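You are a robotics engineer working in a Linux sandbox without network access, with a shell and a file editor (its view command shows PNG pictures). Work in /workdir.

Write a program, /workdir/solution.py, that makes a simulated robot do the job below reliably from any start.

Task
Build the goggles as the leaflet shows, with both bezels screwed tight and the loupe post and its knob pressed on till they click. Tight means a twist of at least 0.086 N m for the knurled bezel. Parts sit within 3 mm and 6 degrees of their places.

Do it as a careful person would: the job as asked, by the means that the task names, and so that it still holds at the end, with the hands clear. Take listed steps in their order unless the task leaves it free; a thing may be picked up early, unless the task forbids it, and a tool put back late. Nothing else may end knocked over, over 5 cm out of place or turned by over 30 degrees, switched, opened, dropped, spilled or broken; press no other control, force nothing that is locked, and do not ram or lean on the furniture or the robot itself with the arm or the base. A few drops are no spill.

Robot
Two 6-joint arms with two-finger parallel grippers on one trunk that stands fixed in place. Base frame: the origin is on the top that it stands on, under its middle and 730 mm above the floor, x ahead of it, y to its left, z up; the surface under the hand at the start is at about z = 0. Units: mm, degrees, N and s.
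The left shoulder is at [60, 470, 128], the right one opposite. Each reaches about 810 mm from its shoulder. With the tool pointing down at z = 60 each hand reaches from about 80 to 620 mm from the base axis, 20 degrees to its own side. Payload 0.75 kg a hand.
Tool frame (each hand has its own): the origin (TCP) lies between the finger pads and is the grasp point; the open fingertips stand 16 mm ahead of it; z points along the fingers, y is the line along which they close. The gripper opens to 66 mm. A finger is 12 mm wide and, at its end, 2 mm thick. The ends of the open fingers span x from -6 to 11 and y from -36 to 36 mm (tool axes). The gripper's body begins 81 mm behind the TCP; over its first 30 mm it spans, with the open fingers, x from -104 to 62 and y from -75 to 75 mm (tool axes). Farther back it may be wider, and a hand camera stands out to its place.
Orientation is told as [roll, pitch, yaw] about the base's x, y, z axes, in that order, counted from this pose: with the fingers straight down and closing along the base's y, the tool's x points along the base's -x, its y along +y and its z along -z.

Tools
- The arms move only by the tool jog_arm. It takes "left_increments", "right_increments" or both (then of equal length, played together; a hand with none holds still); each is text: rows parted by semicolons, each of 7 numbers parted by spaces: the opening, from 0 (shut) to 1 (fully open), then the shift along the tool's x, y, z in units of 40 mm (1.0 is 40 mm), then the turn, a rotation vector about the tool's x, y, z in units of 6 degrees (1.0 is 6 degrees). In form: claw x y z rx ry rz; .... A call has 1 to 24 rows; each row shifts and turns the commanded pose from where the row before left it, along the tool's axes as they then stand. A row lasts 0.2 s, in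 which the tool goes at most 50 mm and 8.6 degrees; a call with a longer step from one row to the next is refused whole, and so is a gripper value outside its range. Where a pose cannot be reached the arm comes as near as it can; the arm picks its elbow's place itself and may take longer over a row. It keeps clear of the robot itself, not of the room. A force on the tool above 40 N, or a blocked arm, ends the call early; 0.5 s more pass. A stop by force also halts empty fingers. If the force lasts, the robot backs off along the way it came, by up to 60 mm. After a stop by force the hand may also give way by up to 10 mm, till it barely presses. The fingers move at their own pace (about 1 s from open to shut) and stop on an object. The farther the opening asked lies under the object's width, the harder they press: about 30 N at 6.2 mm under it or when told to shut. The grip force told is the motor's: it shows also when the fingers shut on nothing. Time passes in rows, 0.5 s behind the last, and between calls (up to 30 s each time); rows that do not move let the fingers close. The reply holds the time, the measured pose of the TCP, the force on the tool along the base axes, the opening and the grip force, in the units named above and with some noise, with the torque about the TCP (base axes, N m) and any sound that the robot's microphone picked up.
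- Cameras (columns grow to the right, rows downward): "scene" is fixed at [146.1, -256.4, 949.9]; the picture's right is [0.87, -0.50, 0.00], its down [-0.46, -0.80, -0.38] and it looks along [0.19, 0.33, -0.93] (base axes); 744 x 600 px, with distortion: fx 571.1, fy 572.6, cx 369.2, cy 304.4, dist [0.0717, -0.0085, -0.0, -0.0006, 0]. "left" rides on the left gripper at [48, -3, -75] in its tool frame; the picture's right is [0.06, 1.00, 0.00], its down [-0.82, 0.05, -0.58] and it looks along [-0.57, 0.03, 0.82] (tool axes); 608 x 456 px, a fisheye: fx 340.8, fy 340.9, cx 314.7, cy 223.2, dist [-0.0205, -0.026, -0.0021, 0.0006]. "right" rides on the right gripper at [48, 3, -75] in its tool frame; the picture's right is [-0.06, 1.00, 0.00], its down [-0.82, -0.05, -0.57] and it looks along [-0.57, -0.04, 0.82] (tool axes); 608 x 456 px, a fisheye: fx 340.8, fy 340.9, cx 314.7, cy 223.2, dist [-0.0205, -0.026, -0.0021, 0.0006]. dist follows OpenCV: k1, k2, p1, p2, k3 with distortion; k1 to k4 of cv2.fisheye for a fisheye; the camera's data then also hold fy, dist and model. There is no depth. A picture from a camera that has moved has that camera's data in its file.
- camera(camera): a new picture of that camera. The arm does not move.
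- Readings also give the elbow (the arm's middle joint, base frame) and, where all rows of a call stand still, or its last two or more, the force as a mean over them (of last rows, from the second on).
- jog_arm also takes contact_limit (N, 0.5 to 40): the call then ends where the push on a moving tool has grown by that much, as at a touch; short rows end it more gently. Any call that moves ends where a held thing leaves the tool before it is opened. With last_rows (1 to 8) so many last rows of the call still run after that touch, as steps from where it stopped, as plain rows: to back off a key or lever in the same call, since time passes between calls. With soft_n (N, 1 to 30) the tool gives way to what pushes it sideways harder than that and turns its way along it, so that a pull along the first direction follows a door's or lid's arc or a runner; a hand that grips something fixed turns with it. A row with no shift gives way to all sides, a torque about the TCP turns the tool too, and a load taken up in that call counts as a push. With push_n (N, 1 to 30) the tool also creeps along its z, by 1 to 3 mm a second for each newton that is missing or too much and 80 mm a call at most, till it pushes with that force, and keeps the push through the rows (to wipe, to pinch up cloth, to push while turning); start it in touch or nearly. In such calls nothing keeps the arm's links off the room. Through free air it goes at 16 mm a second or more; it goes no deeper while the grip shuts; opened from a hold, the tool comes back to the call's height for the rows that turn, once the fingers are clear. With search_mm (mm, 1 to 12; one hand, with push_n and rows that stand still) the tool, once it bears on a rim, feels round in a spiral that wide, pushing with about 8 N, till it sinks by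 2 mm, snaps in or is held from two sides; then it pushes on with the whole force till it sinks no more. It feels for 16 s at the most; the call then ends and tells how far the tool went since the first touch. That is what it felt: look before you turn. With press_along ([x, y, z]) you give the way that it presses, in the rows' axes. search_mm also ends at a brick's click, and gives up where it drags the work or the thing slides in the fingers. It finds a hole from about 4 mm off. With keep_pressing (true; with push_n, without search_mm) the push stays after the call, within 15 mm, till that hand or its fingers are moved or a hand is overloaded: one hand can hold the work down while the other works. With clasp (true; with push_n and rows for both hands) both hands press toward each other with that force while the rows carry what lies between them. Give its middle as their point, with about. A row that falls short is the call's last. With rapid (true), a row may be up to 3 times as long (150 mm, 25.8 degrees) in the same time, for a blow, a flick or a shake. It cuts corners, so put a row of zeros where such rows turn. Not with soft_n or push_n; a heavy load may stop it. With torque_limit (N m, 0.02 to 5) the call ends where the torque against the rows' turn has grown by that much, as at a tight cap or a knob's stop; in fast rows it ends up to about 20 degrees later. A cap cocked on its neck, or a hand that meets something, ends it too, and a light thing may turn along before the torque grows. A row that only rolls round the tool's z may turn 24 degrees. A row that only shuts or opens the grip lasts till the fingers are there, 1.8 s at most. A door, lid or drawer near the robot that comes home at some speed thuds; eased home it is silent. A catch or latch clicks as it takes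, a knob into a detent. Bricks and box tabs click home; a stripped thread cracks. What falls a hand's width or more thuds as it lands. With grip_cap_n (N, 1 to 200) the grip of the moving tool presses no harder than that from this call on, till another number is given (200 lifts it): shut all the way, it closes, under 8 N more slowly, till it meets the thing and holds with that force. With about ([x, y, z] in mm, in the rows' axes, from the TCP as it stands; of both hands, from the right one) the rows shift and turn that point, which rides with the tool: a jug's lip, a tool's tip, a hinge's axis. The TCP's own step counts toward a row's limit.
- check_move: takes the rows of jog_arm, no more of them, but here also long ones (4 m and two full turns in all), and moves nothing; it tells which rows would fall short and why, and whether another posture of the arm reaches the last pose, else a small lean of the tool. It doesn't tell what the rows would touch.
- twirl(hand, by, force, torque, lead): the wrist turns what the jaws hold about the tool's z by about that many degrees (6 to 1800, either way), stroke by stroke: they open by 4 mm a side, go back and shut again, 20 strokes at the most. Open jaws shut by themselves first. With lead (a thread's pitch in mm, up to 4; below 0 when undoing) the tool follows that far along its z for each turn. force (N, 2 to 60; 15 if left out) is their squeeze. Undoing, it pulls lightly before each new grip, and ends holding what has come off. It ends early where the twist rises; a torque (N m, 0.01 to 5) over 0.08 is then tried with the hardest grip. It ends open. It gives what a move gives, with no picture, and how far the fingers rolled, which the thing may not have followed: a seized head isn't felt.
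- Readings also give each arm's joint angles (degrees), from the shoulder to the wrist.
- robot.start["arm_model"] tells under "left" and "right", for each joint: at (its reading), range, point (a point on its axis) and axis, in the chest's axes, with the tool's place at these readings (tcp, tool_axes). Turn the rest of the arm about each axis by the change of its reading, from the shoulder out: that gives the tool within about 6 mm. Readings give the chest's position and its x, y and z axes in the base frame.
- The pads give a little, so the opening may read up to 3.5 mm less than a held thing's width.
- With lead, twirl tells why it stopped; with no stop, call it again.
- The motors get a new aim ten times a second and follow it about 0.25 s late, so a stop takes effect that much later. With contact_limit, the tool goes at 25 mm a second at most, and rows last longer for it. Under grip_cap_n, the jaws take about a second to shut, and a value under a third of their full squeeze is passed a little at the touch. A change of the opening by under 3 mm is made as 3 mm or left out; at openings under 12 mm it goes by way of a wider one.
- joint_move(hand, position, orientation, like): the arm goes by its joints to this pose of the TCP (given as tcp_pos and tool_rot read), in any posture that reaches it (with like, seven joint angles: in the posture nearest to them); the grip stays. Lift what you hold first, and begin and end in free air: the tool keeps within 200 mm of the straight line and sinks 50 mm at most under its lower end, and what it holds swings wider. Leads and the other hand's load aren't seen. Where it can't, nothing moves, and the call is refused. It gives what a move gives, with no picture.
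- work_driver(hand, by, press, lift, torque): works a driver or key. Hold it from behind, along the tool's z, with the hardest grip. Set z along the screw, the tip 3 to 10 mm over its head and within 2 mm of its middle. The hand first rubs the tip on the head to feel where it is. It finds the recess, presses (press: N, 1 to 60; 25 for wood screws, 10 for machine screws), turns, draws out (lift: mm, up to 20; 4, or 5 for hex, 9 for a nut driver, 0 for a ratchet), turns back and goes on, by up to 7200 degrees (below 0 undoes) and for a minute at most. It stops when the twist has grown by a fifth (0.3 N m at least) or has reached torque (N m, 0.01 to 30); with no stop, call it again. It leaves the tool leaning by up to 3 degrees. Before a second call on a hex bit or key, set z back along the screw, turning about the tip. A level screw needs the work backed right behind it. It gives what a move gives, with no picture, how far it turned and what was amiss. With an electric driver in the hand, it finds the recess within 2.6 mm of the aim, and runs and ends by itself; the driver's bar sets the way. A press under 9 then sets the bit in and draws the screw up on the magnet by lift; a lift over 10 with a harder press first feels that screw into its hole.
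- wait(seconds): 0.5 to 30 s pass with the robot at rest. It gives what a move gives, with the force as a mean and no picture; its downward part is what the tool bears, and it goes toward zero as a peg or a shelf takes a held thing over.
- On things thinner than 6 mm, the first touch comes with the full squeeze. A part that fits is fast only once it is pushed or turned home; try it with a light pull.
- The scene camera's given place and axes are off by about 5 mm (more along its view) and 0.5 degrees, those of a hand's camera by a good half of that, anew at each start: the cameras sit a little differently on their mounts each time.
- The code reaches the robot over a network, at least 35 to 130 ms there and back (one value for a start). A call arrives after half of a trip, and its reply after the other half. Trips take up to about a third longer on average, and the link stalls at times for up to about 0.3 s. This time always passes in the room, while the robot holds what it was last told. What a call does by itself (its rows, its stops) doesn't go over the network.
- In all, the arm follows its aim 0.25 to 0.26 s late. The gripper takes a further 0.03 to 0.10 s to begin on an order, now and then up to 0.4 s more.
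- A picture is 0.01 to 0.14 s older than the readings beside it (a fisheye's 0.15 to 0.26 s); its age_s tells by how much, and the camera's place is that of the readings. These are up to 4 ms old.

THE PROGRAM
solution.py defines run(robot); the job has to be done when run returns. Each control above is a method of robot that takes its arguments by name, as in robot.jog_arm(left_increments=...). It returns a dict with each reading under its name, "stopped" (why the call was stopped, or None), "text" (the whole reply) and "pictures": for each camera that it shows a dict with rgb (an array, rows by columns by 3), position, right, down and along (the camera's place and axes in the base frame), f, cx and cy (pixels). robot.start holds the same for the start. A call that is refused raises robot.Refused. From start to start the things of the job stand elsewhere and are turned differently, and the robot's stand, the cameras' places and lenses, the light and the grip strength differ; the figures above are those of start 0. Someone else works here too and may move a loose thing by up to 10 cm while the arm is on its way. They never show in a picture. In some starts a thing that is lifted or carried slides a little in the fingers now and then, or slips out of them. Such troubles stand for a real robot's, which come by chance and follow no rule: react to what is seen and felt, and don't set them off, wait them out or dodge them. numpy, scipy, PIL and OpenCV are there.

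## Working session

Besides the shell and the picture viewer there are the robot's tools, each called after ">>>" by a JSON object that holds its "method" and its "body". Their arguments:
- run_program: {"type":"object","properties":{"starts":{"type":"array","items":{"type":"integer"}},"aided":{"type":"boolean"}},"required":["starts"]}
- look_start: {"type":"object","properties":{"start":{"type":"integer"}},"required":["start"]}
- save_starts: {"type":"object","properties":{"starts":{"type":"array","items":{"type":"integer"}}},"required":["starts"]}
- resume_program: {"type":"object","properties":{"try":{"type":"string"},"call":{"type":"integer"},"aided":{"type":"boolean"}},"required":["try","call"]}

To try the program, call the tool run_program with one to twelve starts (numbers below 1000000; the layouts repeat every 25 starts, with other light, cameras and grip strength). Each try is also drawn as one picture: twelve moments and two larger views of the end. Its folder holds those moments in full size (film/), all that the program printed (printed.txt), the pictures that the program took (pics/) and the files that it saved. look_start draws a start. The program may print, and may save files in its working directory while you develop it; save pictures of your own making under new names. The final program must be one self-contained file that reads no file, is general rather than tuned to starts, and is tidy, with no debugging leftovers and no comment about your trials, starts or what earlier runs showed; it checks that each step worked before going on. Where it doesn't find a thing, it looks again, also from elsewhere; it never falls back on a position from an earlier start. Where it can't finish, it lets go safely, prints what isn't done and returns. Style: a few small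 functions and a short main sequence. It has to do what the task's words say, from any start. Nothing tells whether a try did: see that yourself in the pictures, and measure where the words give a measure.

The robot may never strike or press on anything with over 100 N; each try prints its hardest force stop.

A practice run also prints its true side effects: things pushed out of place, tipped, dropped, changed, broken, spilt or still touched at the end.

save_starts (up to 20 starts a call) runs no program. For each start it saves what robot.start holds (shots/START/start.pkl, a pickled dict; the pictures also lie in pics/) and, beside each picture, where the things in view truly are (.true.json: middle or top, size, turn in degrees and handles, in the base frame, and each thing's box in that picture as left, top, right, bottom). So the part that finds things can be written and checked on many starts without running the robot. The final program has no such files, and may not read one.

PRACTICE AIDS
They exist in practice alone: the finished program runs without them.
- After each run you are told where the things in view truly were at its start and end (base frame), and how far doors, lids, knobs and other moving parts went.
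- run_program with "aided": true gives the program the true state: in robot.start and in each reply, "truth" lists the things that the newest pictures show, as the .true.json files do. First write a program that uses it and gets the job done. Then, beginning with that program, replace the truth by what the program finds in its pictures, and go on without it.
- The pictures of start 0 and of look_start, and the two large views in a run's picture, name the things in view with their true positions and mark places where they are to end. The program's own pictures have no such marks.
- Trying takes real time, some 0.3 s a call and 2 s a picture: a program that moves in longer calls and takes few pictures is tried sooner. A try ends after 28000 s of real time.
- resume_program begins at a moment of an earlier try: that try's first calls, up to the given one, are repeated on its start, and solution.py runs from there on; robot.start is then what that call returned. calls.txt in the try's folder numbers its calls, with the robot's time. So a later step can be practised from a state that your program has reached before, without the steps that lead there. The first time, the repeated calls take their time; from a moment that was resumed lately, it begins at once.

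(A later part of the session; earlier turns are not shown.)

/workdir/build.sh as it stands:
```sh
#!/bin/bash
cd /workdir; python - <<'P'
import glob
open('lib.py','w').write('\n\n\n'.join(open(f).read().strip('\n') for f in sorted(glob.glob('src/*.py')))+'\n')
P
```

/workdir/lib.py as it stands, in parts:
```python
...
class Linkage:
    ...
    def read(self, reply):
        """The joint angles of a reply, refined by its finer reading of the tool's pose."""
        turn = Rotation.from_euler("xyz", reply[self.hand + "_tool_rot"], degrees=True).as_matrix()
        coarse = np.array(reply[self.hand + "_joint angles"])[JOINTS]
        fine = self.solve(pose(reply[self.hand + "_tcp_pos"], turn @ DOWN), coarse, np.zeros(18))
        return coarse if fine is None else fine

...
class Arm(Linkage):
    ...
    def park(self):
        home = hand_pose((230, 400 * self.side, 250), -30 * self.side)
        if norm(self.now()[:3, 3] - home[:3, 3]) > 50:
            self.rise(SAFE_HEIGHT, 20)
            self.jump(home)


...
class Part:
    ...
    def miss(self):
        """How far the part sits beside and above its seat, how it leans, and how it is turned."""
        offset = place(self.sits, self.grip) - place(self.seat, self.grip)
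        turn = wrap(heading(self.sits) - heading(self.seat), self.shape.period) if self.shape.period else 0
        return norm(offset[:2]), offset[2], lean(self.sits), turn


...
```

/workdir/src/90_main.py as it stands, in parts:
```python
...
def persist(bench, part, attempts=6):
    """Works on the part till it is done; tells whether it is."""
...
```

```bash
cd /workdir; cat src/40_world.py src/50_arm.py src/60_parts.py
```

```text
# ---------------------------------------------------------------- the arms' true geometry

JOINTS = [0, 1, 3, 4, 5, 6]
DOWN = np.diag([-1.0, 1, -1])
ERROR_SPREAD = np.r_[5, 5, 2, 0.3, 0.4, 0.3, 1, 0.7, 0.7, 2.5, 2.5, 2.5, [0.6] * 3, [0.3] * 3]


def twists(axes, points):
    """How a degree about each axis moves the base's origin, and turns it."""
    return np.c_[np.radians(np.cross(points, axes)), axes]


def free_twists(frame):
    return np.vstack([np.c_[frame[:3, :3].T, np.zeros((3, 3))], twists(frame[:3, :3].T, frame[:3, 3])])


def effect(moves, frame):
    """What these twists do to a pose, in its own axes: one column for each."""
    shifts = moves[:, :3] + np.radians(np.cross(moves[:, 3:], frame[:3, 3]))
    return np.vstack([frame[:3, :3].T @ shifts.T, frame[:3, :3].T @ moves[:, 3:].T])


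class Linkage:
    """An arm's geometry, with the errors of its foot, its joints and its flange."""

    def __init__(self, start, hand):
        model = start["arm_model"][hand]
        chest = pose(start["chest position"], np.transpose(start["chest axes"]))
        self.hand, self.side = hand, 1 if hand == "left" else -1
        self.axes = unit(np.array(model["axis"])[JOINTS] @ chest[:3, :3].T)
        self.points = place(chest, np.array(model["point"])[JOINTS])
        self.home, self.limits = np.array(model["at"])[JOINTS], np.array(model["range"])[JOINTS]
        self.home_tool = chest @ pose(model["tcp"], Rotation.from_matrix(np.transpose(model["tool_axes"])).as_matrix())
        self.errors = np.zeros(18)
        along = unit(np.array([-0.572, 0.033 * self.side, 0.82]))
        down = unit(np.cross(along, (0.06 * self.side, 1, 0)))
        self.mount = pose((47.5, -3 * self.side, -75.3), np.c_[np.cross(down, along), down, along])

    def chain(self, joints, errors):
        """The tool's pose, and the twists of the foot, the joints and the flange."""
        foot = link = shift(*errors[:6])
        axes, points = [], []
        for axis, point, angle in zip(self.axes, self.points, joints - self.home + errors[6:12]):
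            axes.append(link[:3, :3] @ axis)
            points.append(place(link, point))
            link = link @ pose(point) @ shift(0, 0, 0, *axis * angle) @ pose(-point)
        tool = link @ self.home_tool @ shift(*errors[12:])
        return tool, np.vstack([free_twists(foot), twists(np.array(axes), np.array(points)), free_twists(tool)])

    def tool(self, joints):
        return self.chain(joints, self.errors)[0]

    def camera(self, joints):
        return self.tool(joints) @ self.mount

    def told(self, joints):
        """The tool's pose as the robot's readings and orders have it."""
        return self.chain(joints, np.zeros(18))[0]

    def solve(self, goal, joints, errors=None):
        """Joint angles near these that bring the tool to goal, or None."""
        for _ in range(30):
            tool, moves = self.chain(joints, self.errors if errors is None else errors)
            miss = gap(tool, goal)
            if norm(miss) < 0.005:
                return joints
            step = np.linalg.lstsq(effect(moves[6:12], tool), miss, rcond=1e-4)[0]
            joints = joints + step / max(1, abs(step).max() / 25)
        return None

    def read(self, reply):
        """The joint angles of a reply, refined by its finer reading of the tool's pose."""
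        turn = Rotation.from_euler("xyz", reply[self.hand + "_tool_rot"], degrees=True).as_matrix()
        coarse = np.array(reply[self.hand + "_joint angles"])[JOINTS]
        fine = self.solve(pose(reply[self.hand + "_tcp_pos"], turn @ DOWN), coarse, np.zeros(18))
        return coarse if fine is None else fine

    def find_mount(self, views):
        """Finds the camera's true place on the hand from the fingers' edges."""
        fingers, nominal = Shape(lines=finger_lines(views[0].width)), self.mount
        found, score = track([(view, nominal) for view in views], fingers, [np.eye(4)], (9, 9, 9), [5, 5, 5, 1, 1, 1], starts=6)
        self.mount = inv(found) @ nominal
        return score


class Landmark:
    """A thing's pose for as long as nobody touches it, with what is known of it beforehand."""

    def __init__(self, guess, spread):
        self.pose = self.guess = guess
        self.spread, self.sightings = np.array(spread, float), []

    def add(self, view, shape, seen, cover=None):
        """Notes where the view alone, free of all that was known, has the thing (camera's frame)."""
        information, pull, _ = match(view, shape, seen, 1, cover)
        seen = seen @ shift(*np.linalg.solve(information + 0.01 * np.eye(6), pull))
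        blur = np.diag([0.25, 0.25, 0.25, 0.15, 0.15, 0.15]) ** 2
        self.sightings.append((view.arm, view.joints, seen, inv(inv(information + 1e-6 * np.eye(6)) + blur)))


def calibrate(arms, landmarks, rounds=3):
    """Adjusts the arms' errors and the landmarks' poses till all sightings agree."""
    size = 18 * len(arms) + 6 * len(landmarks)
    for _ in range(rounds):
        spread = np.r_[np.tile(ERROR_SPREAD, len(arms)), np.ravel([mark.spread for mark in landmarks])]
        normal = np.diag(spread ** -2)
        pull = normal @ np.concatenate([-arm.errors for arm in arms] + [gap(m.pose, m.guess) for m in landmarks])
        for number, mark in enumerate(landmarks):
            for arm, joints, seen, information in mark.sightings:
                tool, moves = arm.chain(joints, arm.errors)
                miss = gap(mark.pose, tool @ arm.mount @ seen)
                slope = np.c_[-effect(moves, mark.pose), np.eye(6)]
                index = np.r_[18 * arms.index(arm) + np.arange(18), size - 6 * (len(landmarks) - number) + np.arange(6)]
                weighted = slope.T @ information / np.sqrt(1 + miss @ information @ miss / 10)
                normal[np.ix_(index, index)] += weighted @ slope
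                pull[index] += weighted @ miss
        step = np.linalg.solve(normal, pull)
        for arm, change in zip(arms, step[:18 * len(arms)].reshape(-1, 18)):
            arm.errors = arm.errors + change
        for mark, change in zip(landmarks, step[18 * len(arms):].reshape(-1, 6)):
            mark.pose = mark.pose @ shift(*change)
# ---------------------------------------------------------------- moving an arm

REACH, WIDEST, SAFE_HEIGHT = 600, 66, 140
SAG = np.array([0, 1.1, 0.45, 0, 0, 0])
FRICTION = np.array([0.15, 0.95, 0.2, 0.1, 0.1, 0.1])


def hand_pose(position, yaw=0, tilt=0):
    """The tool's pose: fingers down, then leaning away from the camera by tilt."""
    return shift(*position, rz=yaw) @ pose(rotation=DOWN) @ shift(ry=-tilt)


class Arm(Linkage):
    """Moves one arm by its true geometry, allowing for the sag and friction of its joints."""

    def __init__(self, robot, hand):
        super().__init__(robot.start, hand)
        self.robot, self.opening, self.heard = robot, WIDEST, ""
        self.take(robot.start)
        self.order = self.joints - SAG

    def take(self, reply):
        self.joints, self.stopped = self.read(reply), reply.get("stopped")
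        self.width, self.load = reply[self.hand + "_gripper_width"], reply[self.hand + "_contact_force"][2]
        self.twist = reply[self.hand + "_moment"][2]
        self.heard += str(reply.get("heard") or "")
        if self.stopped:
            self.order = self.joints

    def call(self, name, **arguments):
        try:
            self.take(getattr(self.robot, name)(**arguments))
        except self.robot.Refused as refusal:
            raise Trouble(f"the {self.hand} arm refused a move: {refusal}")
        if self.stopped and "torque_limit" not in arguments:
            raise Trouble(self.stopped)

    def now(self):
        return self.tool(self.joints)

    def jog(self, steps, **options):
        rows = [" ".join(f"{value:.5f}" for value in (self.opening / WIDEST, *step / [40, 40, 40, 6, 6, 6])) for step in steps]
        self.call("jog_arm", **{self.hand + "_increments": "; ".join(rows)}, **options)

    def send(self, orders, **options):
        """Plays joint orders as rows of steps of the tool."""
        path = [self.order]
        for order in orders:
            step = gap(self.told(path[-1]), self.told(order))
            path.extend(np.linspace(path[-1], order, int(max(norm(step[:3]) / 45, norm(step[3:]) / 8)) + 2)[1:])
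        while len(path) > 1:
            part, path = path[:25], path[24:]
            self.order = part[-1]
            self.jog([gap(self.told(a), self.told(b)) for a, b in zip(part, part[1:])], **options)

    def command(self, order):
        """Sets the joints' order outright."""
        goal = self.told(order)
        angles = Rotation.from_matrix(goal[:3, :3] @ DOWN).as_euler("xyz", degrees=True)
        self.order = order
        self.call("joint_move", hand=self.hand, position=goal[:3, 3].tolist(), orientation=angles.tolist(),
                  like=np.insert(order, 2, 0).tolist())

    def unload(self):
        """Stays in place, but presses on nothing."""
        self.command(self.joints - SAG)

    def bearing(self, point):
        return np.degrees(np.arctan2(point[1] - self.points[1, 1], point[0] - self.points[1, 0]))

    def posture(self, goal):
        """The joint angles for a pose of the tool, elbow up, or None if it is out of reach."""
        wrist = place(goal, np.array([0, 0, -200]))
        if norm(wrist - self.points[1]) > REACH:
            return None
        bearing = self.bearing(wrist)
        joints = self.solve(goal, np.array([-bearing, 20, 65, 0, 90, heading(goal) + 180 - bearing]) * [self.side, 1, 1, 1, 1, self.side])
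        if joints is None or (abs(wrap(joints) - self.limits.mean(1)) > np.ptp(self.limits, axis=1) / 2 - 4).any():
            return None
        return wrap(joints)

    def near(self, goal):
        """The goal, drawn toward the shoulder till it is within reach."""
        inward = unit((self.points[1] - goal[:3, 3]) * (1, 1, 0))
        for distance in range(0, 200, 10):
            if self.posture(pose(distance * inward) @ goal) is not None:
                return pose(distance * inward) @ goal
        raise Trouble(f"the {self.hand} arm cannot get near there")

    def jump(self, goal):
        """Goes by the joints, through free air, as near to goal as it gets."""
        joints = self.posture(self.near(goal))
        self.command(joints - SAG + FRICTION * np.sign(joints - self.joints))

    def glide(self, goal, pace=30):
        """Moves the tool along a straight line, by pace a row."""
        start, end, origin = self.joints, self.posture(goal), self.now()[:3, 3]
        if end is None:
            raise Trouble(f"the {self.hand} arm cannot reach there")
        sliding = np.minimum(abs(end - start) / 0.4, 1)
        lead = (1 - sliding) * (self.order - start) + sliding * (FRICTION * np.sign(end - start) - SAG)
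        count, orders = int(max(norm(goal[:3, 3] - origin) / pace, abs(end - start)[3:].max() / 6)) + 1, []
        for share in np.arange(1, count + 1) / count:
            between = start + share * (end - start)
            exact = self.solve(pose(origin + share * (goal[:3, 3] - origin), self.tool(between)[:3, :3]), between)
            orders.append(lead + (between if exact is None else exact))
        self.send(orders)

    def rise(self, height, pace=8):
        """Goes straight up to that height of the TCP, as far as it reaches."""
        for climb in np.arange(height - self.now()[2, 3], 3, -10):
            if self.posture(up(self.now(), climb)) is not None:
                return self.glide(up(self.now(), climb), pace)

    def reach(self, goal):
        """Goes up, across and down to goal."""
        self.rise(SAFE_HEIGHT, 20)
        self.jump(up(goal, max(0, SAFE_HEIGHT - goal[2, 3])))
        self.glide(goal)

    def nudge(self, point, step):
        """Shifts a point of the tool by base, elbow and wrist alone, as the shoulder sticks."""
        tool, moves = self.chain(self.joints, self.errors)
        turn = np.zeros(6)
        turn[::2] = np.linalg.solve(effect(moves[6:12:2], pose(place(tool, point)))[:3], step)
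        self.send([self.order + turn])

    def settle(self, goal, point, across, below, above):
        """Steps till a point of the tool lies where goal has it."""
        for slack in np.linspace(1, 2.5, 60):
            miss = place(goal, point) - place(self.now(), point)
            if self.load > 7 and -2 < miss[2] < 0:
                miss[2] = 0
            if norm(miss[:2]) < across * slack and -above * slack < miss[2] < below * slack:
                return
            if self.load > 14:
                raise Trouble(f"the {self.hand} hand meets something")
            self.nudge(point, np.r_[0.7 * miss[:2], np.clip(0.5 * miss[2], -2, 3)])
        raise Trouble(f"the {self.hand} arm does not come to its place")

    def lower(self, goal, point):
        """Steps straight down through goal; tells whether the point of the tool got 2 mm beyond it."""
        for _ in range(20):
            miss = place(goal, point) - place(self.now(), point)
            if miss[2] > 2 or self.load > 6:
                break
            centred = norm(miss[:2]) < 0.5 + 0.1 * abs(miss[2])
            self.nudge(point, np.r_[0.7 * miss[:2], -2 * centred])
        return miss[2] > 2

    def grip(self, opening, force=200):
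        self.opening = min(opening, WIDEST)
        self.send([self.order], grip_cap_n=force)

    def holds(self):
        return self.opening == 0 and self.width > 2

    def let_go(self):
        """Opens a little and backs off upward."""
        self.unload()
        self.grip(self.width + 10)
        self.rise(self.now()[2, 3] + 30)

    def push(self, force, rows=8, **options):
        """Presses straight down."""
        self.send([self.order] * rows, push_n=force, press_along=(-self.now()[2, :3]).tolist(), **options)

    def roll(self, angle, pace=22, **options):
        """Sets the grip and then turns the wrist, clockwise as seen from the hand, by pace a row."""
        count = int(abs(angle) / pace) + 1
        self.order = self.order - np.eye(6)[5] * self.side * angle
        self.jog(np.outer([0] + [angle / count] * count, np.eye(6)[5]), **options)

    def look(self):
        self.send([self.order])
        picture = self.robot.camera(camera=self.hand)["pictures"][self.hand]
        return View(picture, self, self.joints, self.width)

    def park(self):
        home = hand_pose((230, 400 * self.side, 250), -30 * self.side)
        if norm(self.now()[:3, 3] - home[:3, 3]) > 50:
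            self.rise(SAFE_HEIGHT, 20)
            self.jump(home)
# ---------------------------------------------------------------- the parts and where they go

TABLE_TOP, BOARD_TOP, PEDESTAL_TOP = LEVELS = 0, 9, 19
RIM, LUG_TOP, PIN_TOP = 36, 26, 76


@dataclass(eq=False)
class Part:
    """A part, its seat on the frame, and how it is held. Heights count from the foot."""

    name: str
    shape: Shape
    tints: tuple = ()               # its colours against the board's, without and with glare
    seat: np.ndarray = None         # its pose on the frame
    entry: float = 0                # the height at which it meets the frame
    grip: tuple = (0, 0, 0)         # the point to which the finger tips go
    width: float = 0                # its width between the fingers
    level: float = BOARD_TOP        # the height at which it is laid out
    mark: Landmark = None           # where it lies, while it is loose
    sits: np.ndarray = None         # its pose on the frame, once it is there
    fast: bool = False              # whether it has been screwed tight or has clicked

    @property
    def thin(self):
        return self.shape.top < 6

    @property
    def loupe(self):
        return self.shape.period == 360

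    def miss(self):
        """How far the part sits beside and above its seat, how it leans, and how it is turned."""
        offset = place(self.sits, self.grip) - place(self.seat, self.grip)
        turn = wrap(heading(self.sits) - heading(self.seat), self.shape.period) if self.shape.period else 0
        return norm(offset[:2]), offset[2], lean(self.sits), turn


def leaflet():
    """The parts in the leaflet's order."""
    def on_post(z, turn):
        return shift(*LUG, z, rz=turn) @ shift(x=-LOUPE_ARM)

    green, orange = ((-1, -0.5), (-0.6, -0.1), (-0.2, 0.2)), ((0.45, -1.15), (0.2, -0.8), (-0.05, -0.45))
    brass, copper, steel = ((0.06, -0.35),), ((0.28, -0.25),), ((-0.04, 0.1),)
    return [
        Part("green lens", LENS, green, shift(0, CUP_SPAN, 30.3), RIM, (0, 0, 0.7), 47.6, PEDESTAL_TOP),
        Part("orange lens", LENS, orange, shift(0, 0, 30.3), RIM, (0, 0, 0.7), 47.6, PEDESTAL_TOP),
        Part("cog fret", COG_FRET, copper, shift(0, CUP_SPAN, 34.3), RIM, (0, 0, 0.2), 47.4, PEDESTAL_TOP),
        Part("cross fret", CROSS_FRET, steel, shift(0, 0, 34.3), RIM, (0, 0, 0.2), 47.4, PEDESTAL_TOP),
        Part("left bezel", BEZEL, brass, shift(0, CUP_SPAN, 27.7), RIM + 1.3, (0, 0, 3), 59.2),
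        Part("right bezel", BEZEL, brass, shift(0, 0, 27.7), RIM + 1.3, (0, 0, 3), 59.2),
        Part("loupe post", POST, steel, shift(*LUG, 14), LUG_TOP, (0, 0, 30), 5.8),
        Part("large loupe", LARGE_LOUPE, brass, on_post(41, -60), PIN_TOP, (LOUPE_ARM, 0, 4.5), 13.7),
        Part("small loupe", SMALL_LOUPE, brass, on_post(53, -135), PIN_TOP, (LOUPE_ARM, 0, 4.5), 13.7),
        Part("knob", KNOB, copper, shift(*LUG, 66), PIN_TOP, (0, 0, 2.5), 16)]
```

```bash
cd /workdir; cat src/65_bench.py src/70_plan.py src/75_handle.py
```

```text
# ---------------------------------------------------------------- finding things

STATIONS = [(290, 60, 190, 10, 0), (330, 100, 170, 85, 0), (390, 115, 200, 45, 5), (350, 110, 230, -55, -5),
            (350, 240, 230, 0, -5), (260, 90, 230, -90, -10), (150, 200, 240, 0, -15), (240, 110, 220, 140, 0)]
MIDDLE, EXTENT = (310, 50), (250, 370)
BOARD_BACK = 208
LOOSE, UPRIGHT = [50, 50, 8, 10, 10, 50], [50, 50, 0.2, 0.1, 0.1, 50]
LIKELY, CLOSE_BY = 0.45, 0.3


def sights(views):
    return [(view, view.camera()) for view in views]


def facing(views, shape, found):
    """The views that show a good share of the shape at that pose."""
    points = [place(inv(view.camera()) @ found, shape.points) for view in views]
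    return [view for view, spots in zip(views, points) if norm(spots.mean(0)) < SIGHT and view.shows(spots).mean() > 0.5]


def follow(views, shape, guess, doubt):
    """Each view that shows the shape, with its pose in the camera's frame and its score."""
    guesses = [guess @ shift(rz=angle) for angle in grid((doubt / 3 * bool(shape.period), 0, 0), 3)[:, 0]]
    spread = [5, 5, 0.5 + doubt / 4, *[3 if shape.width > 25 else 1] * 2, 4]
    tracks = [(view, *track(sights([view]), shape, guesses, (doubt, doubt, 0), spread)) for view in facing(views, shape, guess)]
    return sorted(((view, inv(view.camera()) @ found, score) for view, found, score in tracks), key=lambda item: -item[2])


def tint(view, shape, seen):
    """The colour of the shape's upper faces against that of its surroundings."""
    turn = np.exp(1j * np.linspace(0, 2 * np.pi, 24, endpoint=False))
    faces = np.vstack([np.c_[x + (r0 + r1) / 2 * turn.real, y + (r0 + r1) / 2 * turn.imag, [(z0 + z1) / 2] * 24]
                       for x, y, r0, z0, r1, z1 in shape.cones if r0 > r1 + 0.3])
    around = np.vstack([np.c_[radius * turn.real, radius * turn.imag, [0] * 24] for radius in (45, 60, 75)])
    own, rest = (view.colours(place(seen, points)) for points in (faces, around))
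    return np.median(own, 0) - np.median(rest, 0) if len(own) and len(rest) else np.zeros(2)


def merit(part, view, seen, score):
    """The score of a match, less what its colour speaks against it."""
    stain = norm(tint(view, part.shape, seen) - part.tints, axis=1).min() if part.tints else 0
    return score - 0.25 * max(0, stain - 0.2)


def examine(part, views, spot, doubt):
    """How well the part matches the thing at spot, and its track in each view."""
    cores = follow(views, part.shape.core(), pose(spot), doubt)[:4]
    if len(cores) < 2:
        return 0, []
    poses = [view.camera() @ seen for view, seen, _ in cores]
    aligned = [(view, pose(spot - found[:3, 3]) @ view.camera()) for (view, *_), found in zip(cores, poses)]
    guesses = turns(part.shape, pose(spot, poses[0][:3, :3]))
    found, _ = track(aligned[:1 if doubt > 10 else 4], part.shape, guesses, (1.5, 1.5, 0), [2, 2, 1, 3, 3, 4], starts=3)
    tracks = follow(views, part.shape, found, doubt)
    merits = sorted((merit(part, *item) for item in tracks), reverse=True)
    return np.mean(merits[:max(4, len(merits) * 2 // 3)]) if len(merits) > 1 else 0, tracks


def columns(shape, frame):
    """Upright cylinders (x, y, radius, top) that hold the shape at that pose."""
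    return [(*place(frame, np.array([x, y, z]))[:2], radius, frame[2, 3] + z)
            for x, y, profile in shape.bodies for radius, z in profile]


class Bench:
    """The arms, the frame and the parts, with all that the cameras have told of them."""

    def __init__(self, robot):
        self.arms = [Arm(robot, hand) for hand in ("left", "right")]
        self.frame, self.parts = Part("frame", FRAME), leaflet()
        self.marks, self.stands, self.board = [], [(0, 0, 2000, TABLE_TOP)], pose((*MIDDLE, BOARD_TOP))

    def make_way(self, arm):
        for other in self.arms:
            if other is not arm:
                other.park()

    def approach(self, arm, goal):
        self.make_way(arm)
        arm.reach(goal)

    def tour(self, number=0):
        """Takes pictures all over the table; each number does so from other places."""
        views, stations = [], STATIONS + number * np.array([-30, 25, 0, -25, 0])
        for arm in self.arms[::-1]:
            self.make_way(arm)
            arm.rise(SAFE_HEIGHT, 20)
            for x, y, z, yaw, tilt in stations:
                arm.jump(hand_pose((x, MIDDLE[1] + arm.side * y, z), -arm.side * yaw, tilt))
                views.append(arm.look())
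        return views

    def survey(self):
        """Finds the frame and the parts, and with them the errors of the arms."""
        views = self.tour()
        for arm in self.arms:
            if arm.find_mount([view for view in views if view.arm is arm][::2]) < 0.6:
                raise Trouble(f"the {arm.hand} camera does not show the fingers")
        if not self.search(self.frame, views, MIDDLE, EXTENT, 40):
            views += self.tour(1)
        self.review(views, 20)
        if not self.search(self.frame, views, MIDDLE, EXTENT, 8):
            raise Trouble("the frame is not to be seen")
        self.board = self.frame.mark.pose
        for doubt in (8, 5):
            for part in sorted(self.parts, key=lambda part: -len(part.shape.points)):
                if not part.mark:
                    self.search(part, views, MIDDLE, EXTENT, doubt)
            self.review(views, doubt / 2)
        self.stands += [(*part.mark.pose[:2, 3], 13 if part.thin else 9, PEDESTAL_TOP + 1)
                        for part in self.parts if part.mark and (part.thin or part.shape is POST)]
        bezels = [part for part in self.parts if part.shape is BEZEL and part.mark]
        for part, mark in zip(bezels, sorted((part.mark for part in bezels), key=lambda mark: -mark.pose[1, 3])):
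            part.mark = mark

    def review(self, views, doubt):
        """Matches all things anew in all views, and fits the arms to them."""
        self.marks = []
        for part in (self.frame, *self.parts):
            if part.mark:
                self.note(part, part.mark.pose, follow(views, part.shape, part.mark.pose, doubt))
                if len(part.mark.sightings) < 2:
                    part.mark = None
        calibrate(self.arms, self.marks, 5)

    def note(self, part, found, tracks=()):
        """Gives the part a new landmark, upright on a known level if it seems to be so."""
        level = BOARD_TOP if part is self.frame else min(LEVELS, key=lambda z: abs(z - found[2, 3]))
        if part is self.frame or abs(level - found[2, 3]) < 3 and (lean(found) < 6 or part.shape.width < 25):
            part.mark = Landmark(shift(*found[:2, 3], level, rz=heading(found)), UPRIGHT)
        else:
            part.mark = Landmark(found, LOOSE)
        self.marks.append(part.mark)
        for view, seen, score in tracks:
            if score > LIKELY:
                part.mark.add(view, part.shape, seen)

    def search(self, part, views, centre, half, doubt, levels=None):
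        """Looks for the part all over these views, which may be off by doubt."""
        core, rated = Part("", part.shape.core(), part.tints), []
        taken = np.array(self.obstacles(part, stands=False) or [(0, 0, 0, 0)])
        for view, level in product(views, levels or [part.level]):
            for guess in scan(view, core.shape, np.r_[centre, level], half, 6):
                found, score = fit(sights([view]), core.shape, guess, [5, 5, doubt / 4, 4, 4, 1], reaches=(4, 3, 2, 1, 1))
                free = (norm(taken[:, :2] - found[:2, 3], axis=1) > taken[:, 2] + 3).all()
                if score > LIKELY and free and (inv(self.board) @ found)[0, 3] < BOARD_BACK:
                    rated.append((merit(core, view, inv(view.camera()) @ found, score), found[:3, 3]))
        best, tracks = max((examine(part, views, spot, doubt) for spot in distinct(rated, 5)),
                           key=lambda result: result[0], default=(0, []))
        if best > LIKELY:
            mark = Landmark(tracks[0][0].camera() @ tracks[0][1], LOOSE)
            for view, seen, score in tracks:
                if score > LIKELY:
                    mark.add(view, part.shape, seen)
            calibrate(self.arms, self.marks + [mark], 5)
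            self.note(part, mark.pose, tracks)
            calibrate(self.arms, self.marks)
        return best > LIKELY

    def locate(self, part):
        """Looks for a part whose place is not known."""
        for number in range(3):
            views = self.tour(number)
            if part is not self.frame and self.frame.mark:
                self.note(self.frame, self.frame.mark.pose, follow(views, self.frame.shape, self.frame.mark.pose, 3))
            if self.search(part, views, MIDDLE, EXTENT, 4, [BOARD_TOP] if part is self.frame else LEVELS):
                return
        raise Trouble(f"the {part.name} is not to be seen")

    def see(self, view, part, cover=None, afresh=True):
        """The part's pose from close by; afresh forgets what earlier views have shown."""
        old = part.mark
        guesses = [old.pose @ shift(rz=angle) for angle in ((0, -3, 3, -6, 6) if part.shape.period else [0])]
        found, score = track(sights([view]), part.shape, guesses, (7, 7, 0), np.minimum(old.spread * 5, 3), cover, starts=2)
        if score < CLOSE_BY:
            part.mark = None
            raise Trouble(f"the {part.name} is not where it was")
        if afresh or norm(gap(old.pose, found)[:2]) > 1.5:
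            self.note(part, found if old.spread[3] > 1 else shift(*found[:2, 3], old.pose[2, 3], rz=heading(found)))
        part.mark.add(view, part.shape, inv(view.camera()) @ found, cover)
        calibrate(self.arms, self.marks, 2)
        return part.mark.pose

    def seat(self, part, sits):
        """Notes where the part sits on the frame; None takes it off."""
        part.sits, part.mark = sits, None
        self.frame.shape = self.built()

    def built(self, but=None):
        """The shape of the frame with the parts that sit on it."""
        return sum((part.shape.at(part.sits) for part in self.parts if part.sits is not None and part is not but), FRAME)

    def obstacles(self, but=None, stands=True):
        """Upright cylinders (x, y, radius, top) round all known things."""
        things = [part for part in (self.frame, *self.parts) if part.mark and part is not but]
        return (self.stands if stands else []) + [c for part in things for c in columns(part.shape, part.mark.pose)]
# ---------------------------------------------------------------- choosing a grasp

LEAFLET_FOOT, LEAFLET_SLANT = 208, 0.7


def room(points, obstacles):
    """The least distance from these points to upright cylinders."""
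    x, y, radius, top = np.transpose(obstacles)[:, :, None]
    beside = np.hypot(points[:, 0] - x, points[:, 1] - y) - radius
    return np.hypot(np.maximum(beside, 0), np.maximum(points[:, 2] - top, 0)).min()


def hand_points(opening):
    """Points on the fingers and on the underside of the gripper's body."""
    fingers = [(x, side * (opening / 2 + y), 16 - h) for h in (0, 4, 8, 14, 22, 32, 45, 60) for side in (1, -1)
               for x in np.linspace(-1.7 - 0.35 * h, 8.9 + 0.18 * h, 4) for y in (0, 2 + 0.43 * h)]
    return np.vstack([fingers, grid((83, 75, 0), 16.5) + (-21, 0, -81)])


def tips_at(point, yaw, tilt=0, pad=3.3):
    """The tool's pose that has the finger tips at point, pad along its x."""
    return hand_pose(point, yaw, tilt) @ shift(-pad, 0, -16)


def grasp(part, yaw, tilt):
    """The tool's pose in the part's frame."""
    return tips_at(np.add(part.grip, (0, 0, 0.025 * tilt)), yaw, tilt, 0.5 if part.shape is BEZEL else 3.3 + 0.13 * tilt)


def effort(bench, arm, tool, hand, obstacles):
    """How awkward a pose of the tool is: stretched, twisted or close to other things."""
    joints, points = arm.posture(up(tool, 45)), place(tool, hand)
    if joints is None or (place(inv(bench.board), points) @ (1, 0, -LEAFLET_SLANT)).max() > LEAFLET_FOOT:
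        return np.inf
    return (max(0, 40 - joints[2]) / 10) ** 2 + (joints[5] / 80) ** 2 + 30 * max(0, 1 - room(points, obstacles) / 6) ** 2


def plan(bench, part, goal):
    """The easiest way to take the part and set it at goal: the arm, its grasp, and how the part is spun."""
    obstacles, hand = bench.obstacles(part), hand_points(min(part.width + 12, WIDEST))
    least, way, known = np.inf, None, {}
    for tilt, arm, yaw in product([0] if part.shape is BEZEL else (0, 7, 14, 20, 26), bench.arms, range(0, 360, 12)):
        hold = grasp(part, yaw, tilt)
        taking = (tilt / 12) ** 2 + effort(bench, arm, part.mark.pose @ hold, hand, obstacles)
        for spin in range(0, 360, int(part.shape.period) or 12) if taking < least else ():
            key = tilt, arm, (yaw + spin) % 360
            if key not in known:
                known[key] = effort(bench, arm, goal @ shift(rz=spin) @ hold, hand, obstacles)
            if taking + known[key] < least:
                least, way = taking + known[key], (arm, hold, shift(rz=spin))
    return way


def free_spot(bench, part):
    """A clear place on the board that both arms reach; the part lies there as on its seat."""
    def clearance(spot):
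        return min(room(place(spot, part.shape.points * (1, 1, 0)), bench.obstacles(part, stands=False)), 30)

    spots = [bench.board @ shift(x, y, rz=heading(part.seat)) @ pose(-np.multiply(part.grip, (0.5, 0, 0)))
             for x in (-80, 90) for y in (0, -40, 40, 80, 120)]
    return max(spots, key=clearance)
# ---------------------------------------------------------------- taking and placing a part

def pick(bench, arm, part, hold):
    """Takes the part and lifts it; gives its pose in the tool's frame."""
    point, over = place(inv(hold), part.grip), part.shape.top - part.grip[2]
    arm.grip(max(part.width + 12, 24))
    bench.approach(arm, up(part.mark.pose @ hold, over + 22))
    above = up(bench.see(arm.look(), part) @ hold, min(over, 14) + 4)
    arm.glide(up(above, 2), 12)
    arm.settle(above, point, 1, 2, 4)
    found = bench.see(arm.look(), part, afresh=False)
    if not part.thin:
        arm.glide(up(found @ hold, 2), 5)
    arm.settle(found @ hold, point, 0.8, *((0.6, 0.8) if part.thin else (1.5, 1.5)))
    arm.grip(0)
    held, part.mark = inv(arm.now()) @ found, None
    if not -4 < arm.width - part.width < 1.5:
        raise Trouble("it is not well between the fingers")
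    arm.rise(arm.now()[2, 3] + 25, 6)
    return in_hand(arm.look(), part, held)


def in_hand(view, part, held):
    """The part's pose in the tool's frame; between the pads it can only slide and pivot."""
    closing = held[1, :3]
    pivot = shift(*part.grip, rz=np.degrees(np.arctan2(-closing[0], closing[1])))
    guess = held @ pivot
    guess[1, 3] = 0
    sight, shape = [(view, view.arm.mount)], part.shape.at(inv(pivot))
    found, score = track(sight, shape, [guess], (1, 0, 0), [1, 0.15, 0.05, 0.1, 0.1, 4 if shape.period else 0.1])
    slid, better = track(sight, shape, [guess @ shift(ry=angle) for angle in (0, -6, 6)], (3, 0, 3), [3, 0.15, 2, 0.5, 5, 4], starts=3)
    if better > score + 0.06:
        found, score = slid, better
    if score < CLOSE_BY:
        raise Trouble("it does not show between the fingers")
    return found @ inv(pivot)


def carry(bench, arm, part, held, goal):
    """Carries the part to goal, no higher than the things on the way make it."""
    start, obstacles = arm.now() @ held, np.array(bench.obstacles(part))
    line = np.linspace(place(start, part.grip), place(goal, part.grip), 40)
    sweep = norm((part.shape.points - part.grip)[:, :2], axis=1).max() + 25
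    near = norm(line[:, None, :2] - obstacles[:, :2], axis=2).min(0) < obstacles[:, 2] + sweep
    height = max(obstacles[near, 3].max() + 15, goal[2, 3], start[2, 3])
    arm.rise(arm.now()[2, 3] + height - start[2, 3], 15)
    arm.glide(up(goal, height - goal[2, 3]) @ inv(held), 20)
    arm.glide(goal @ inv(held), 12)


def put_down(bench, arm, part, held, goal):
    carry(bench, arm, part, held, up(goal, 20))
    held = in_hand(arm.look(), part, held)
    arm.glide(up(goal, 4) @ inv(held), 6)
    arm.settle(up(goal, 1) @ inv(held), place(held, part.grip), 0.8, 1.5, 1)
    arm.let_go()
    bench.note(part, goal)


def aim(bench, arm, part, held, entry):
    """Holds the part over its entry; gives its pose in the tool's frame, and the tool's pose at the entry."""
    carry(bench, arm, part, held, up(bench.frame.mark.pose @ entry, 18))
    view = arm.look()
    held = in_hand(view, part, held)
    cover = part.shape.at(inv(bench.frame.mark.pose) @ arm.now() @ held)
    goal = bench.see(view, bench.frame, cover) @ entry @ inv(held)
    arm.glide(up(goal, 7), 6)
    return held, goal


def sink(arm, floor):
    """Pushes the TCP down to that height, harder where it sticks."""
    force = 3
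    while force < 10 and arm.now()[2, 3] > floor:
        before = arm.now()[2, 3]
        arm.push(force)
        force += 3 * (before - arm.now()[2, 3] < 2.5)


def click(arm):
    """Presses ever harder till something snaps home."""
    arm.heard = ""
    for force in range(6, 31, 3):
        arm.push(force)
        if "snap" in arm.heard or "click" in arm.heard:
            arm.push(force, 4)
            return True
    return False


def insert(bench, arm, part, held, spin):
    """Sets the part into its seat; lenses and frets drop in from just over the rim."""
    depth = part.entry - part.seat[2, 3]
    for _ in range(4):
        held, goal = aim(bench, arm, part, held, up(part.seat @ spin, depth))
        foot = place(held, np.multiply(part.grip, (1, 1, 0)))
        if part.thin:
            return arm.settle(up(goal, 2), foot, 0.45, 1.2, 2.5)
        if arm.lower(goal, foot) or part.shape is KNOB:
            sink(arm, goal[2, 3] - depth + (2.5 if part.loupe else 4))
        if arm.now()[2, 3] < goal[2, 3] - 3.5:
            part.fast = part.shape is POST and click(arm)
            return
        arm.unload()
        arm.rise(arm.now()[2, 3] + 18)
    raise Trouble("it does not go in")


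def bring(bench, part):
    """Takes a loose part to its seat, by way of a free spot if no one grasp serves for both."""
    for thing in (bench.frame, part):
        if not thing.mark:
            bench.locate(thing)
    if not plan(bench, part, bench.frame.mark.pose @ part.seat):
        spot = free_spot(bench, part)
        arm, hold, spin = plan(bench, part, spot) or give_up("it is out of reach")
        put_down(bench, arm, part, pick(bench, arm, part, hold), spot @ spin)
    arm, hold, spin = plan(bench, part, bench.frame.mark.pose @ part.seat) or give_up("its seat is out of reach")
    origin = part.mark.pose
    held = pick(bench, arm, part, hold)
    try:
        insert(bench, arm, part, held, spin)
    except Trouble:
        arm.unload()
        if arm.holds():
            put_down(bench, arm, part, held, origin)
        raise
    bench.seat(part, part.seat @ spin)
    arm.let_go()
    return arm


def give_up(reason):
    raise Trouble(reason)
```

```bash
cd /workdir; cat src/80_finish.py src/90_main.py; cat lg.sh; cat cs.py
```

```text
# ---------------------------------------------------------------- checking and fastening a part

STROKE = 200


def easiest(bench, arms, tools, opening):
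    """The arm and the one of these poses of the tool that it takes with the least effort."""
    hand, obstacles = hand_points(opening), bench.obstacles(bench.frame)
    cost, arm, tool = min(((effort(bench, arm, tool, hand, obstacles), arm, tool) for arm in arms for tool in tools),
                          key=lambda way: way[0])
    return (arm, tool) if cost < np.inf else give_up("the frame is out of reach")


def inspect(bench, part, arm=None):
    """Looks at a seated part from two sides, and notes how it sits."""
    if not bench.frame.mark:
        bench.locate(bench.frame)
    if arm is None:
        spot = place(bench.frame.mark.pose @ part.seat, np.multiply(part.grip, (1, 1, 0)) + (0, 0, part.shape.top + 25))
        arm, tool = easiest(bench, bench.arms, [tips_at(spot, yaw, tilt) for yaw in range(0, 360, 30) for tilt in (0, 15)], WIDEST)
        bench.approach(arm, tool)
    arm.rise(bench.frame.mark.pose[2, 3] + max(bench.frame.shape.top + 28, part.entry + 45))
    arm.grip(WIDEST)
    views = [arm.look()]
    arm.roll(80 * arm.side * np.sign(arm.joints[5] + 0.01))
    views.append(arm.look())
    bench.frame.shape, pivot = bench.built(part), pose(part.grip)
    for view in views:
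        frame = bench.see(view, bench.frame, part.shape.at(part.sits), afresh=view is views[0])
    shape, guess = part.shape.at(inv(pivot)), part.seat @ pivot
    play, slant = (2.5, 4) if part.width > 40 else (0.4, 1)
    found, score = track(sights(views), shape, turns(shape, up(frame @ guess, 2)), (play, play, 3.5), [play, play, 3, slant, slant, 4],
                         bench.frame.shape.at(inv(guess)), starts=4)
    bench.seat(part, inv(frame) @ found @ inv(pivot) if score > CLOSE_BY else None)
    if part.sits is None:
        raise Trouble("it is not on its seat")


def pinch(bench, spot, yaw, opening, width):
    """Closes the fingers to width about a spot of the frame, which shifts what lies there to its middle."""
    frame = bench.frame.mark.pose
    arm, tool = easiest(bench, bench.arms, [frame @ tips_at(spot, yaw + flip) for flip in (0, 180)], opening)
    arm.grip(opening)
    bench.approach(arm, up(tool, 30))
    tool = bench.see(arm.look(), bench.frame) @ inv(frame) @ tool
    arm.glide(up(tool, 6), 6)
    arm.settle(tool, (3.3, 0, 16), 0.4, 0.6, 0.6)
    arm.grip(width, 8)
    arm.grip(opening)
    return arm


def straighten(bench, part):
    """Nudges a lens or a fret into its cup, or swings a loupe to its place."""
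    for _ in range(4):
        beside, height, slant, turn = part.miss()
        if part.loupe and abs(turn) > 2.5:
            ring = 2 * part.shape.bodies[0][2][0][0]
            arm = pinch(bench, place(part.seat, (0, 0, 1.8)), heading(part.seat), WIDEST, ring - 1)
        elif part.thin and (slant > 3.5 or height > 1.8 or beside > 1.1):
            x, y = (part.sits[:2, 3] - part.seat[:2, 3]) - 10 * part.sits[:2, 2]
            arm = pinch(bench, (*part.seat[:2, 3], RIM + 0.8), np.degrees(np.arctan2(y, x)) + 90, 60, part.width - 1)
        else:
            return
        inspect(bench, part, arm)


def pin_strap(bench, arm):
    """Holds the frame down by the strap's end on that arm's side, with the shut fingers leaning in."""
    tool = bench.frame.mark.pose @ tips_at((0, CUP_SPAN / 2 + 108 * arm.side, 1.5), -65 * arm.side, 40, 8.9)
    arm.grip(0)
    arm.reach(up(tool, 70) @ shift(z=-60))
    arm.glide(up(tool, 15))
    arm.settle(up(tool, 6), (8.9, 0, 16), 2, 3, 6)
    rest = arm.load
    for force in (7, 7, 9):
        arm.push(force, keep_pressing=True)
        if arm.load - rest > 4 and (inv(tool) @ arm.now())[2, 3] > -3:
            return
    raise Trouble("the frame cannot be held down")


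def brace(bench, arm, holder, hold):
    """Has the holder pin the frame while the arm waits over hold (frame's axes); gives hold as it lies then."""
    bench.approach(arm, up(bench.frame.mark.pose @ hold, 40))
    pin_strap(bench, holder)
    return bench.see(arm.look(), bench.frame) @ hold


def stroke(arm):
    """Turns the bezel on by one stroke; tells whether it then withstands a firm twist."""
    start, arm.opening, tight = arm.joints[5], 0, False
    arm.roll(STROKE, 12, torque_limit=0.15, grip_cap_n=10)
    if arm.stopped:
        arm.grip(WIDEST)
        arm.unload()
        arm.grip(0)
        twist, angle = arm.twist, arm.joints[5]
        arm.roll(3, 0.7)
        tight = abs(arm.twist - twist) > 0.15 and abs(arm.joints[5] - angle) < 1.9
    arm.opening = WIDEST
    arm.roll(0 if tight else arm.side * (arm.joints[5] - start), grip_cap_n=200)
    return tight


def tighten(bench, part):
    """Screws a bezel down while the other hand holds the frame."""
    frame, spot = bench.frame.mark.pose, place(part.seat, (0, 0, 2.5))
    arm, holder = bench.arms if spot[1] > CUP_SPAN / 2 else bench.arms[::-1]
    arm.grip(WIDEST)
    tool = brace(bench, arm, holder, tips_at(spot, arm.bearing(place(frame, spot)) - heading(frame) + STROKE / 2, 0, 0.5))
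    arm.glide(up(tool, 18))
    arm.settle(up(tool, 17), (0.5, 0, 16), 1, 2, 4)
    arm.glide(up(tool, 2), 5)
    for _ in range(7):
        arm.settle(tool, (0.5, 0, 16), 1, 2, 3)
        part.fast = stroke(arm)
        if part.fast:
            break
    arm.rise(arm.now()[2, 3] + 35)
    holder.unload()
    holder.park()
    inspect(bench, part, arm)
    part.fast = part.fast and part.miss()[1] < 2.5


def press(bench, part):
    """Presses the post or the knob home with the finger tips, while the other hand keeps the frame from tipping."""
    frame, (holder, arm) = bench.frame.mark.pose, bench.arms
    spot = (*LUG, part.sits[2, 3] + (part.grip[2] if part.shape is POST else part.shape.top + 1))
    _, tool = easiest(bench, [arm], [frame @ tips_at(spot, yaw, tilt) for yaw in range(0, 360, 30) for tilt in (0, 10)], 24)
    arm.grip(30)
    tool = brace(bench, arm, holder, inv(frame) @ tool)
    arm.glide(up(tool, 6), 8)
    arm.settle(tool, (3.3, 0, 16), 0.6, 1, 2.5)
    arm.grip(0)
    part.fast = click(arm)
    arm.unload()
    if part.shape is KNOB:
        arm.rise(arm.now()[2, 3] + 15)
    arm.let_go()
    holder.unload()
    holder.park()
    inspect(bench, part, arm)
# ---------------------------------------------------------------- the job

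def done(part):
    if part.sits is None:
        return False
    beside, height, slant, turn = part.miss()
    if part.loupe:
        return abs(turn) < 3
    return beside < 2 and height < 2.5 and slant < 4 and (part.thin or part.fast)


def install(bench, part):
    inspect(bench, part, bring(bench, part) if part.sits is None else None)
    if part.thin or part.loupe:
        straighten(bench, part)
    elif not part.fast:
        (tighten if part.shape is BEZEL else press)(bench, part)


def clear_hands(bench):
    for arm in bench.arms:
        try:
            arm.let_go()
        except Trouble as trouble:
            print(f"{arm.hand} hand: {trouble}")


def persist(bench, part, attempts=6):
    """Works on the part till it is done; tells whether it is."""
    for _ in range(attempts):
        try:
            install(bench, part)
        except Trouble as trouble:
            print(f"{part.name}: {trouble}")
            clear_hands(bench)
        if done(part):
            return True
    return False


def run(robot):
    bench = Bench(robot)
    try:
        bench.survey()
        for part in bench.parts + [part for part in bench.parts if part.loupe]:
            if not persist(bench, part):
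                break
        for arm in bench.arms:
            arm.park()
    except Trouble as trouble:
        print(trouble)
    missing = [part.name for part in bench.parts if not done(part)]
    print("Not done: " + ", ".join(missing) if missing else "The goggles are built.")
#!/bin/bash
# lg.sh run [from] [to] [grep]
awk -v a=${2:-0} -v b=${3:-99999} '$1>=a && $1<=b' /workdir/runs/$1/log.txt | grep -E "${4:-.}" | sed 's/  */ /g;s/\[ /[/g;s/ \]/]/g;s/; the commanded pose is now the measured one//'
import sys,glob,cv2
sys.path.insert(0,'/workdir')
from dev import sheet
d=sys.argv[1];F=[f for p in sys.argv[2:] for f in sorted(glob.glob('/workdir/runs/%s/c%s*.jpg'%(d,p if '*' in p or '[' in p else p.zfill(4))))]
sheet([cv2.imread(f) for f in F],3 if len(F)>4 else 2)
```

```bash
cd /workdir; python - <<'P'
import re
s=open('src/90_main.py').read()
s=s.replace("""    return beside < 2 and height < 2.5 and slant < 4 and (part.thin or part.fast)
""","""    if part.thin:
        return beside < 2 and height < 2.5 and slant < 4
    return part.fast and beside < 2.5 and height < 2.8
""")
s=s.replace('''            if not persist(bench, part):
                break
        for arm in bench.arms:
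            arm.park()
    except Trouble as trouble:
        print(trouble)
''','''            if not persist(bench, part):
                break
    except Trouble as trouble:
        print(trouble)
    for arm in bench.arms:
        try:
            arm.park()
        except Trouble as trouble:
            print(trouble)
''')
open('src/90_main.py','w').write(s)
s=open('src/80_finish.py').read()
s=s.replace("part.miss()[1] < 2.5","part.miss()[1] < 2.8")
open('src/80_finish.py','w').write(s)
P
./build.sh; cat dev.py | head -80; ls runs | tail; cat runs/033_start6/printed.txt
```

```text
import sys,pickle,time,glob,json,os
sys.path.insert(0,'/workdir')
from lib import *
import lib
np.set_printoptions(precision=2,suppress=True,linewidth=200)
def overlay(view,items,centre=None,half=None,size=500,raw=None):
    """items: (shape, seen pose[, cover]); crop about camera-frame point centre, half in mm; rotated 180"""
    if centre is None: c=np.array([304,228.]);h=304
    else: c=view.pixels(np.array(centre,float));h=half*341/norm(centre)
    k=size/(2*h);M=np.array([[-k,0,size/2+k*c[0]],[0,-k,size/2+k*c[1]]])
    im=cv2.warpAffine(np.uint8(view.rgb if raw is None else raw)[:,:,::-1],M,(size,size),flags=cv2.INTER_CUBIC)
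    for it in items:
        sh,T=it[:2];eye=inv(T)[:3,3];P,D=sh.edges(eye)
        if len(it)>2 and it[2]: P=P[~it[2].hides(P,eye)]
        X=place(T,P);ok=view.shows(X)
        for u,o in zip(view.pixels(X)@M[:,:2].T+M[:,2],ok): cv2.circle(im,tuple(np.rint(u*8).astype(int).tolist()),7,(255,255,0) if o else (255,0,255),-1,cv2.LINE_AA,3)
    return im
def sheet(ims,cols,path='/workdir/pics/m.png'):
    ims=list(ims)
    while len(ims)%cols: ims.append(0*ims[0])
    cv2.imwrite(path,np.vstack([np.hstack(ims[i:i+cols]) for i in range(0,len(ims),cols)]))
def label(im,s):
    cv2.putText(im,s,(4,14),0,.45,(0,0,0),3);cv2.putText(im,s,(4,14),0,.45,(255,255,255),1);return im
class Rec:
    """robot proxy that records calls"""
    def __init__(s,robot,n0=0): s._r=robot;s.start=robot.start;s.Refused=robot.Refused;s.log=[];s.n=n0
    def __getattr__(s,k):
        f=getattr(s._r,k)
        def g(**kw):
            t=time.time();r=f(**kw);r['real']=time.time()-t;s.n+=1;s.log.append((k,kw,pack(r)));return r
        return g
    def dump(s,path='calls.pkl'): pickle.dump((pack(s.start),s.log),open(path,'wb'))
def pack(r):
    r={k:v for k,v in r.items() if k not in('left','right','scene')}
    if r.get('pictures'): r['pictures']={h:{**p,'rgb':cv2.imencode('.png',p['rgb'])[1]} for h,p in r['pictures'].items()}
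    return r
def unpack(r):
    if r.get('pictures'): r={**r,'pictures':{h:{**p,'rgb':cv2.imdecode(p['rgb'],1)} for h,p in r['pictures'].items()}}
    return r
class Replay:
    class Refused(Exception): pass
    def __init__(s,path): st,s.log=pickle.load(open(path,'rb'));s.start=unpack(st);s.n=0
    def __getattr__(s,k):
        def g(**kw):
            if s.n>=len(s.log) or s.log[s.n][0]!=k: raise EOFError('replay ends at %d'%s.n)
            s.n+=1;return unpack(s.log[s.n-1][2])
        return g
def truth(n):
    T={}
    for c in ['scene','left','right']:
        for t in json.load(open(f'/workdir/shots/{n%25}/pics/000_{c}.true.json'))['things']:
            if 'size' in t: T[t['name'],tuple(t['centre'])]=t
    return list(T.values())
029_start0
029_start2
030_start1
030_start13
031_start3
031_start4
032_start5
032_start7
033_start6
033_start8
large loupe: the large loupe is not where it was
The goggles are built.
```

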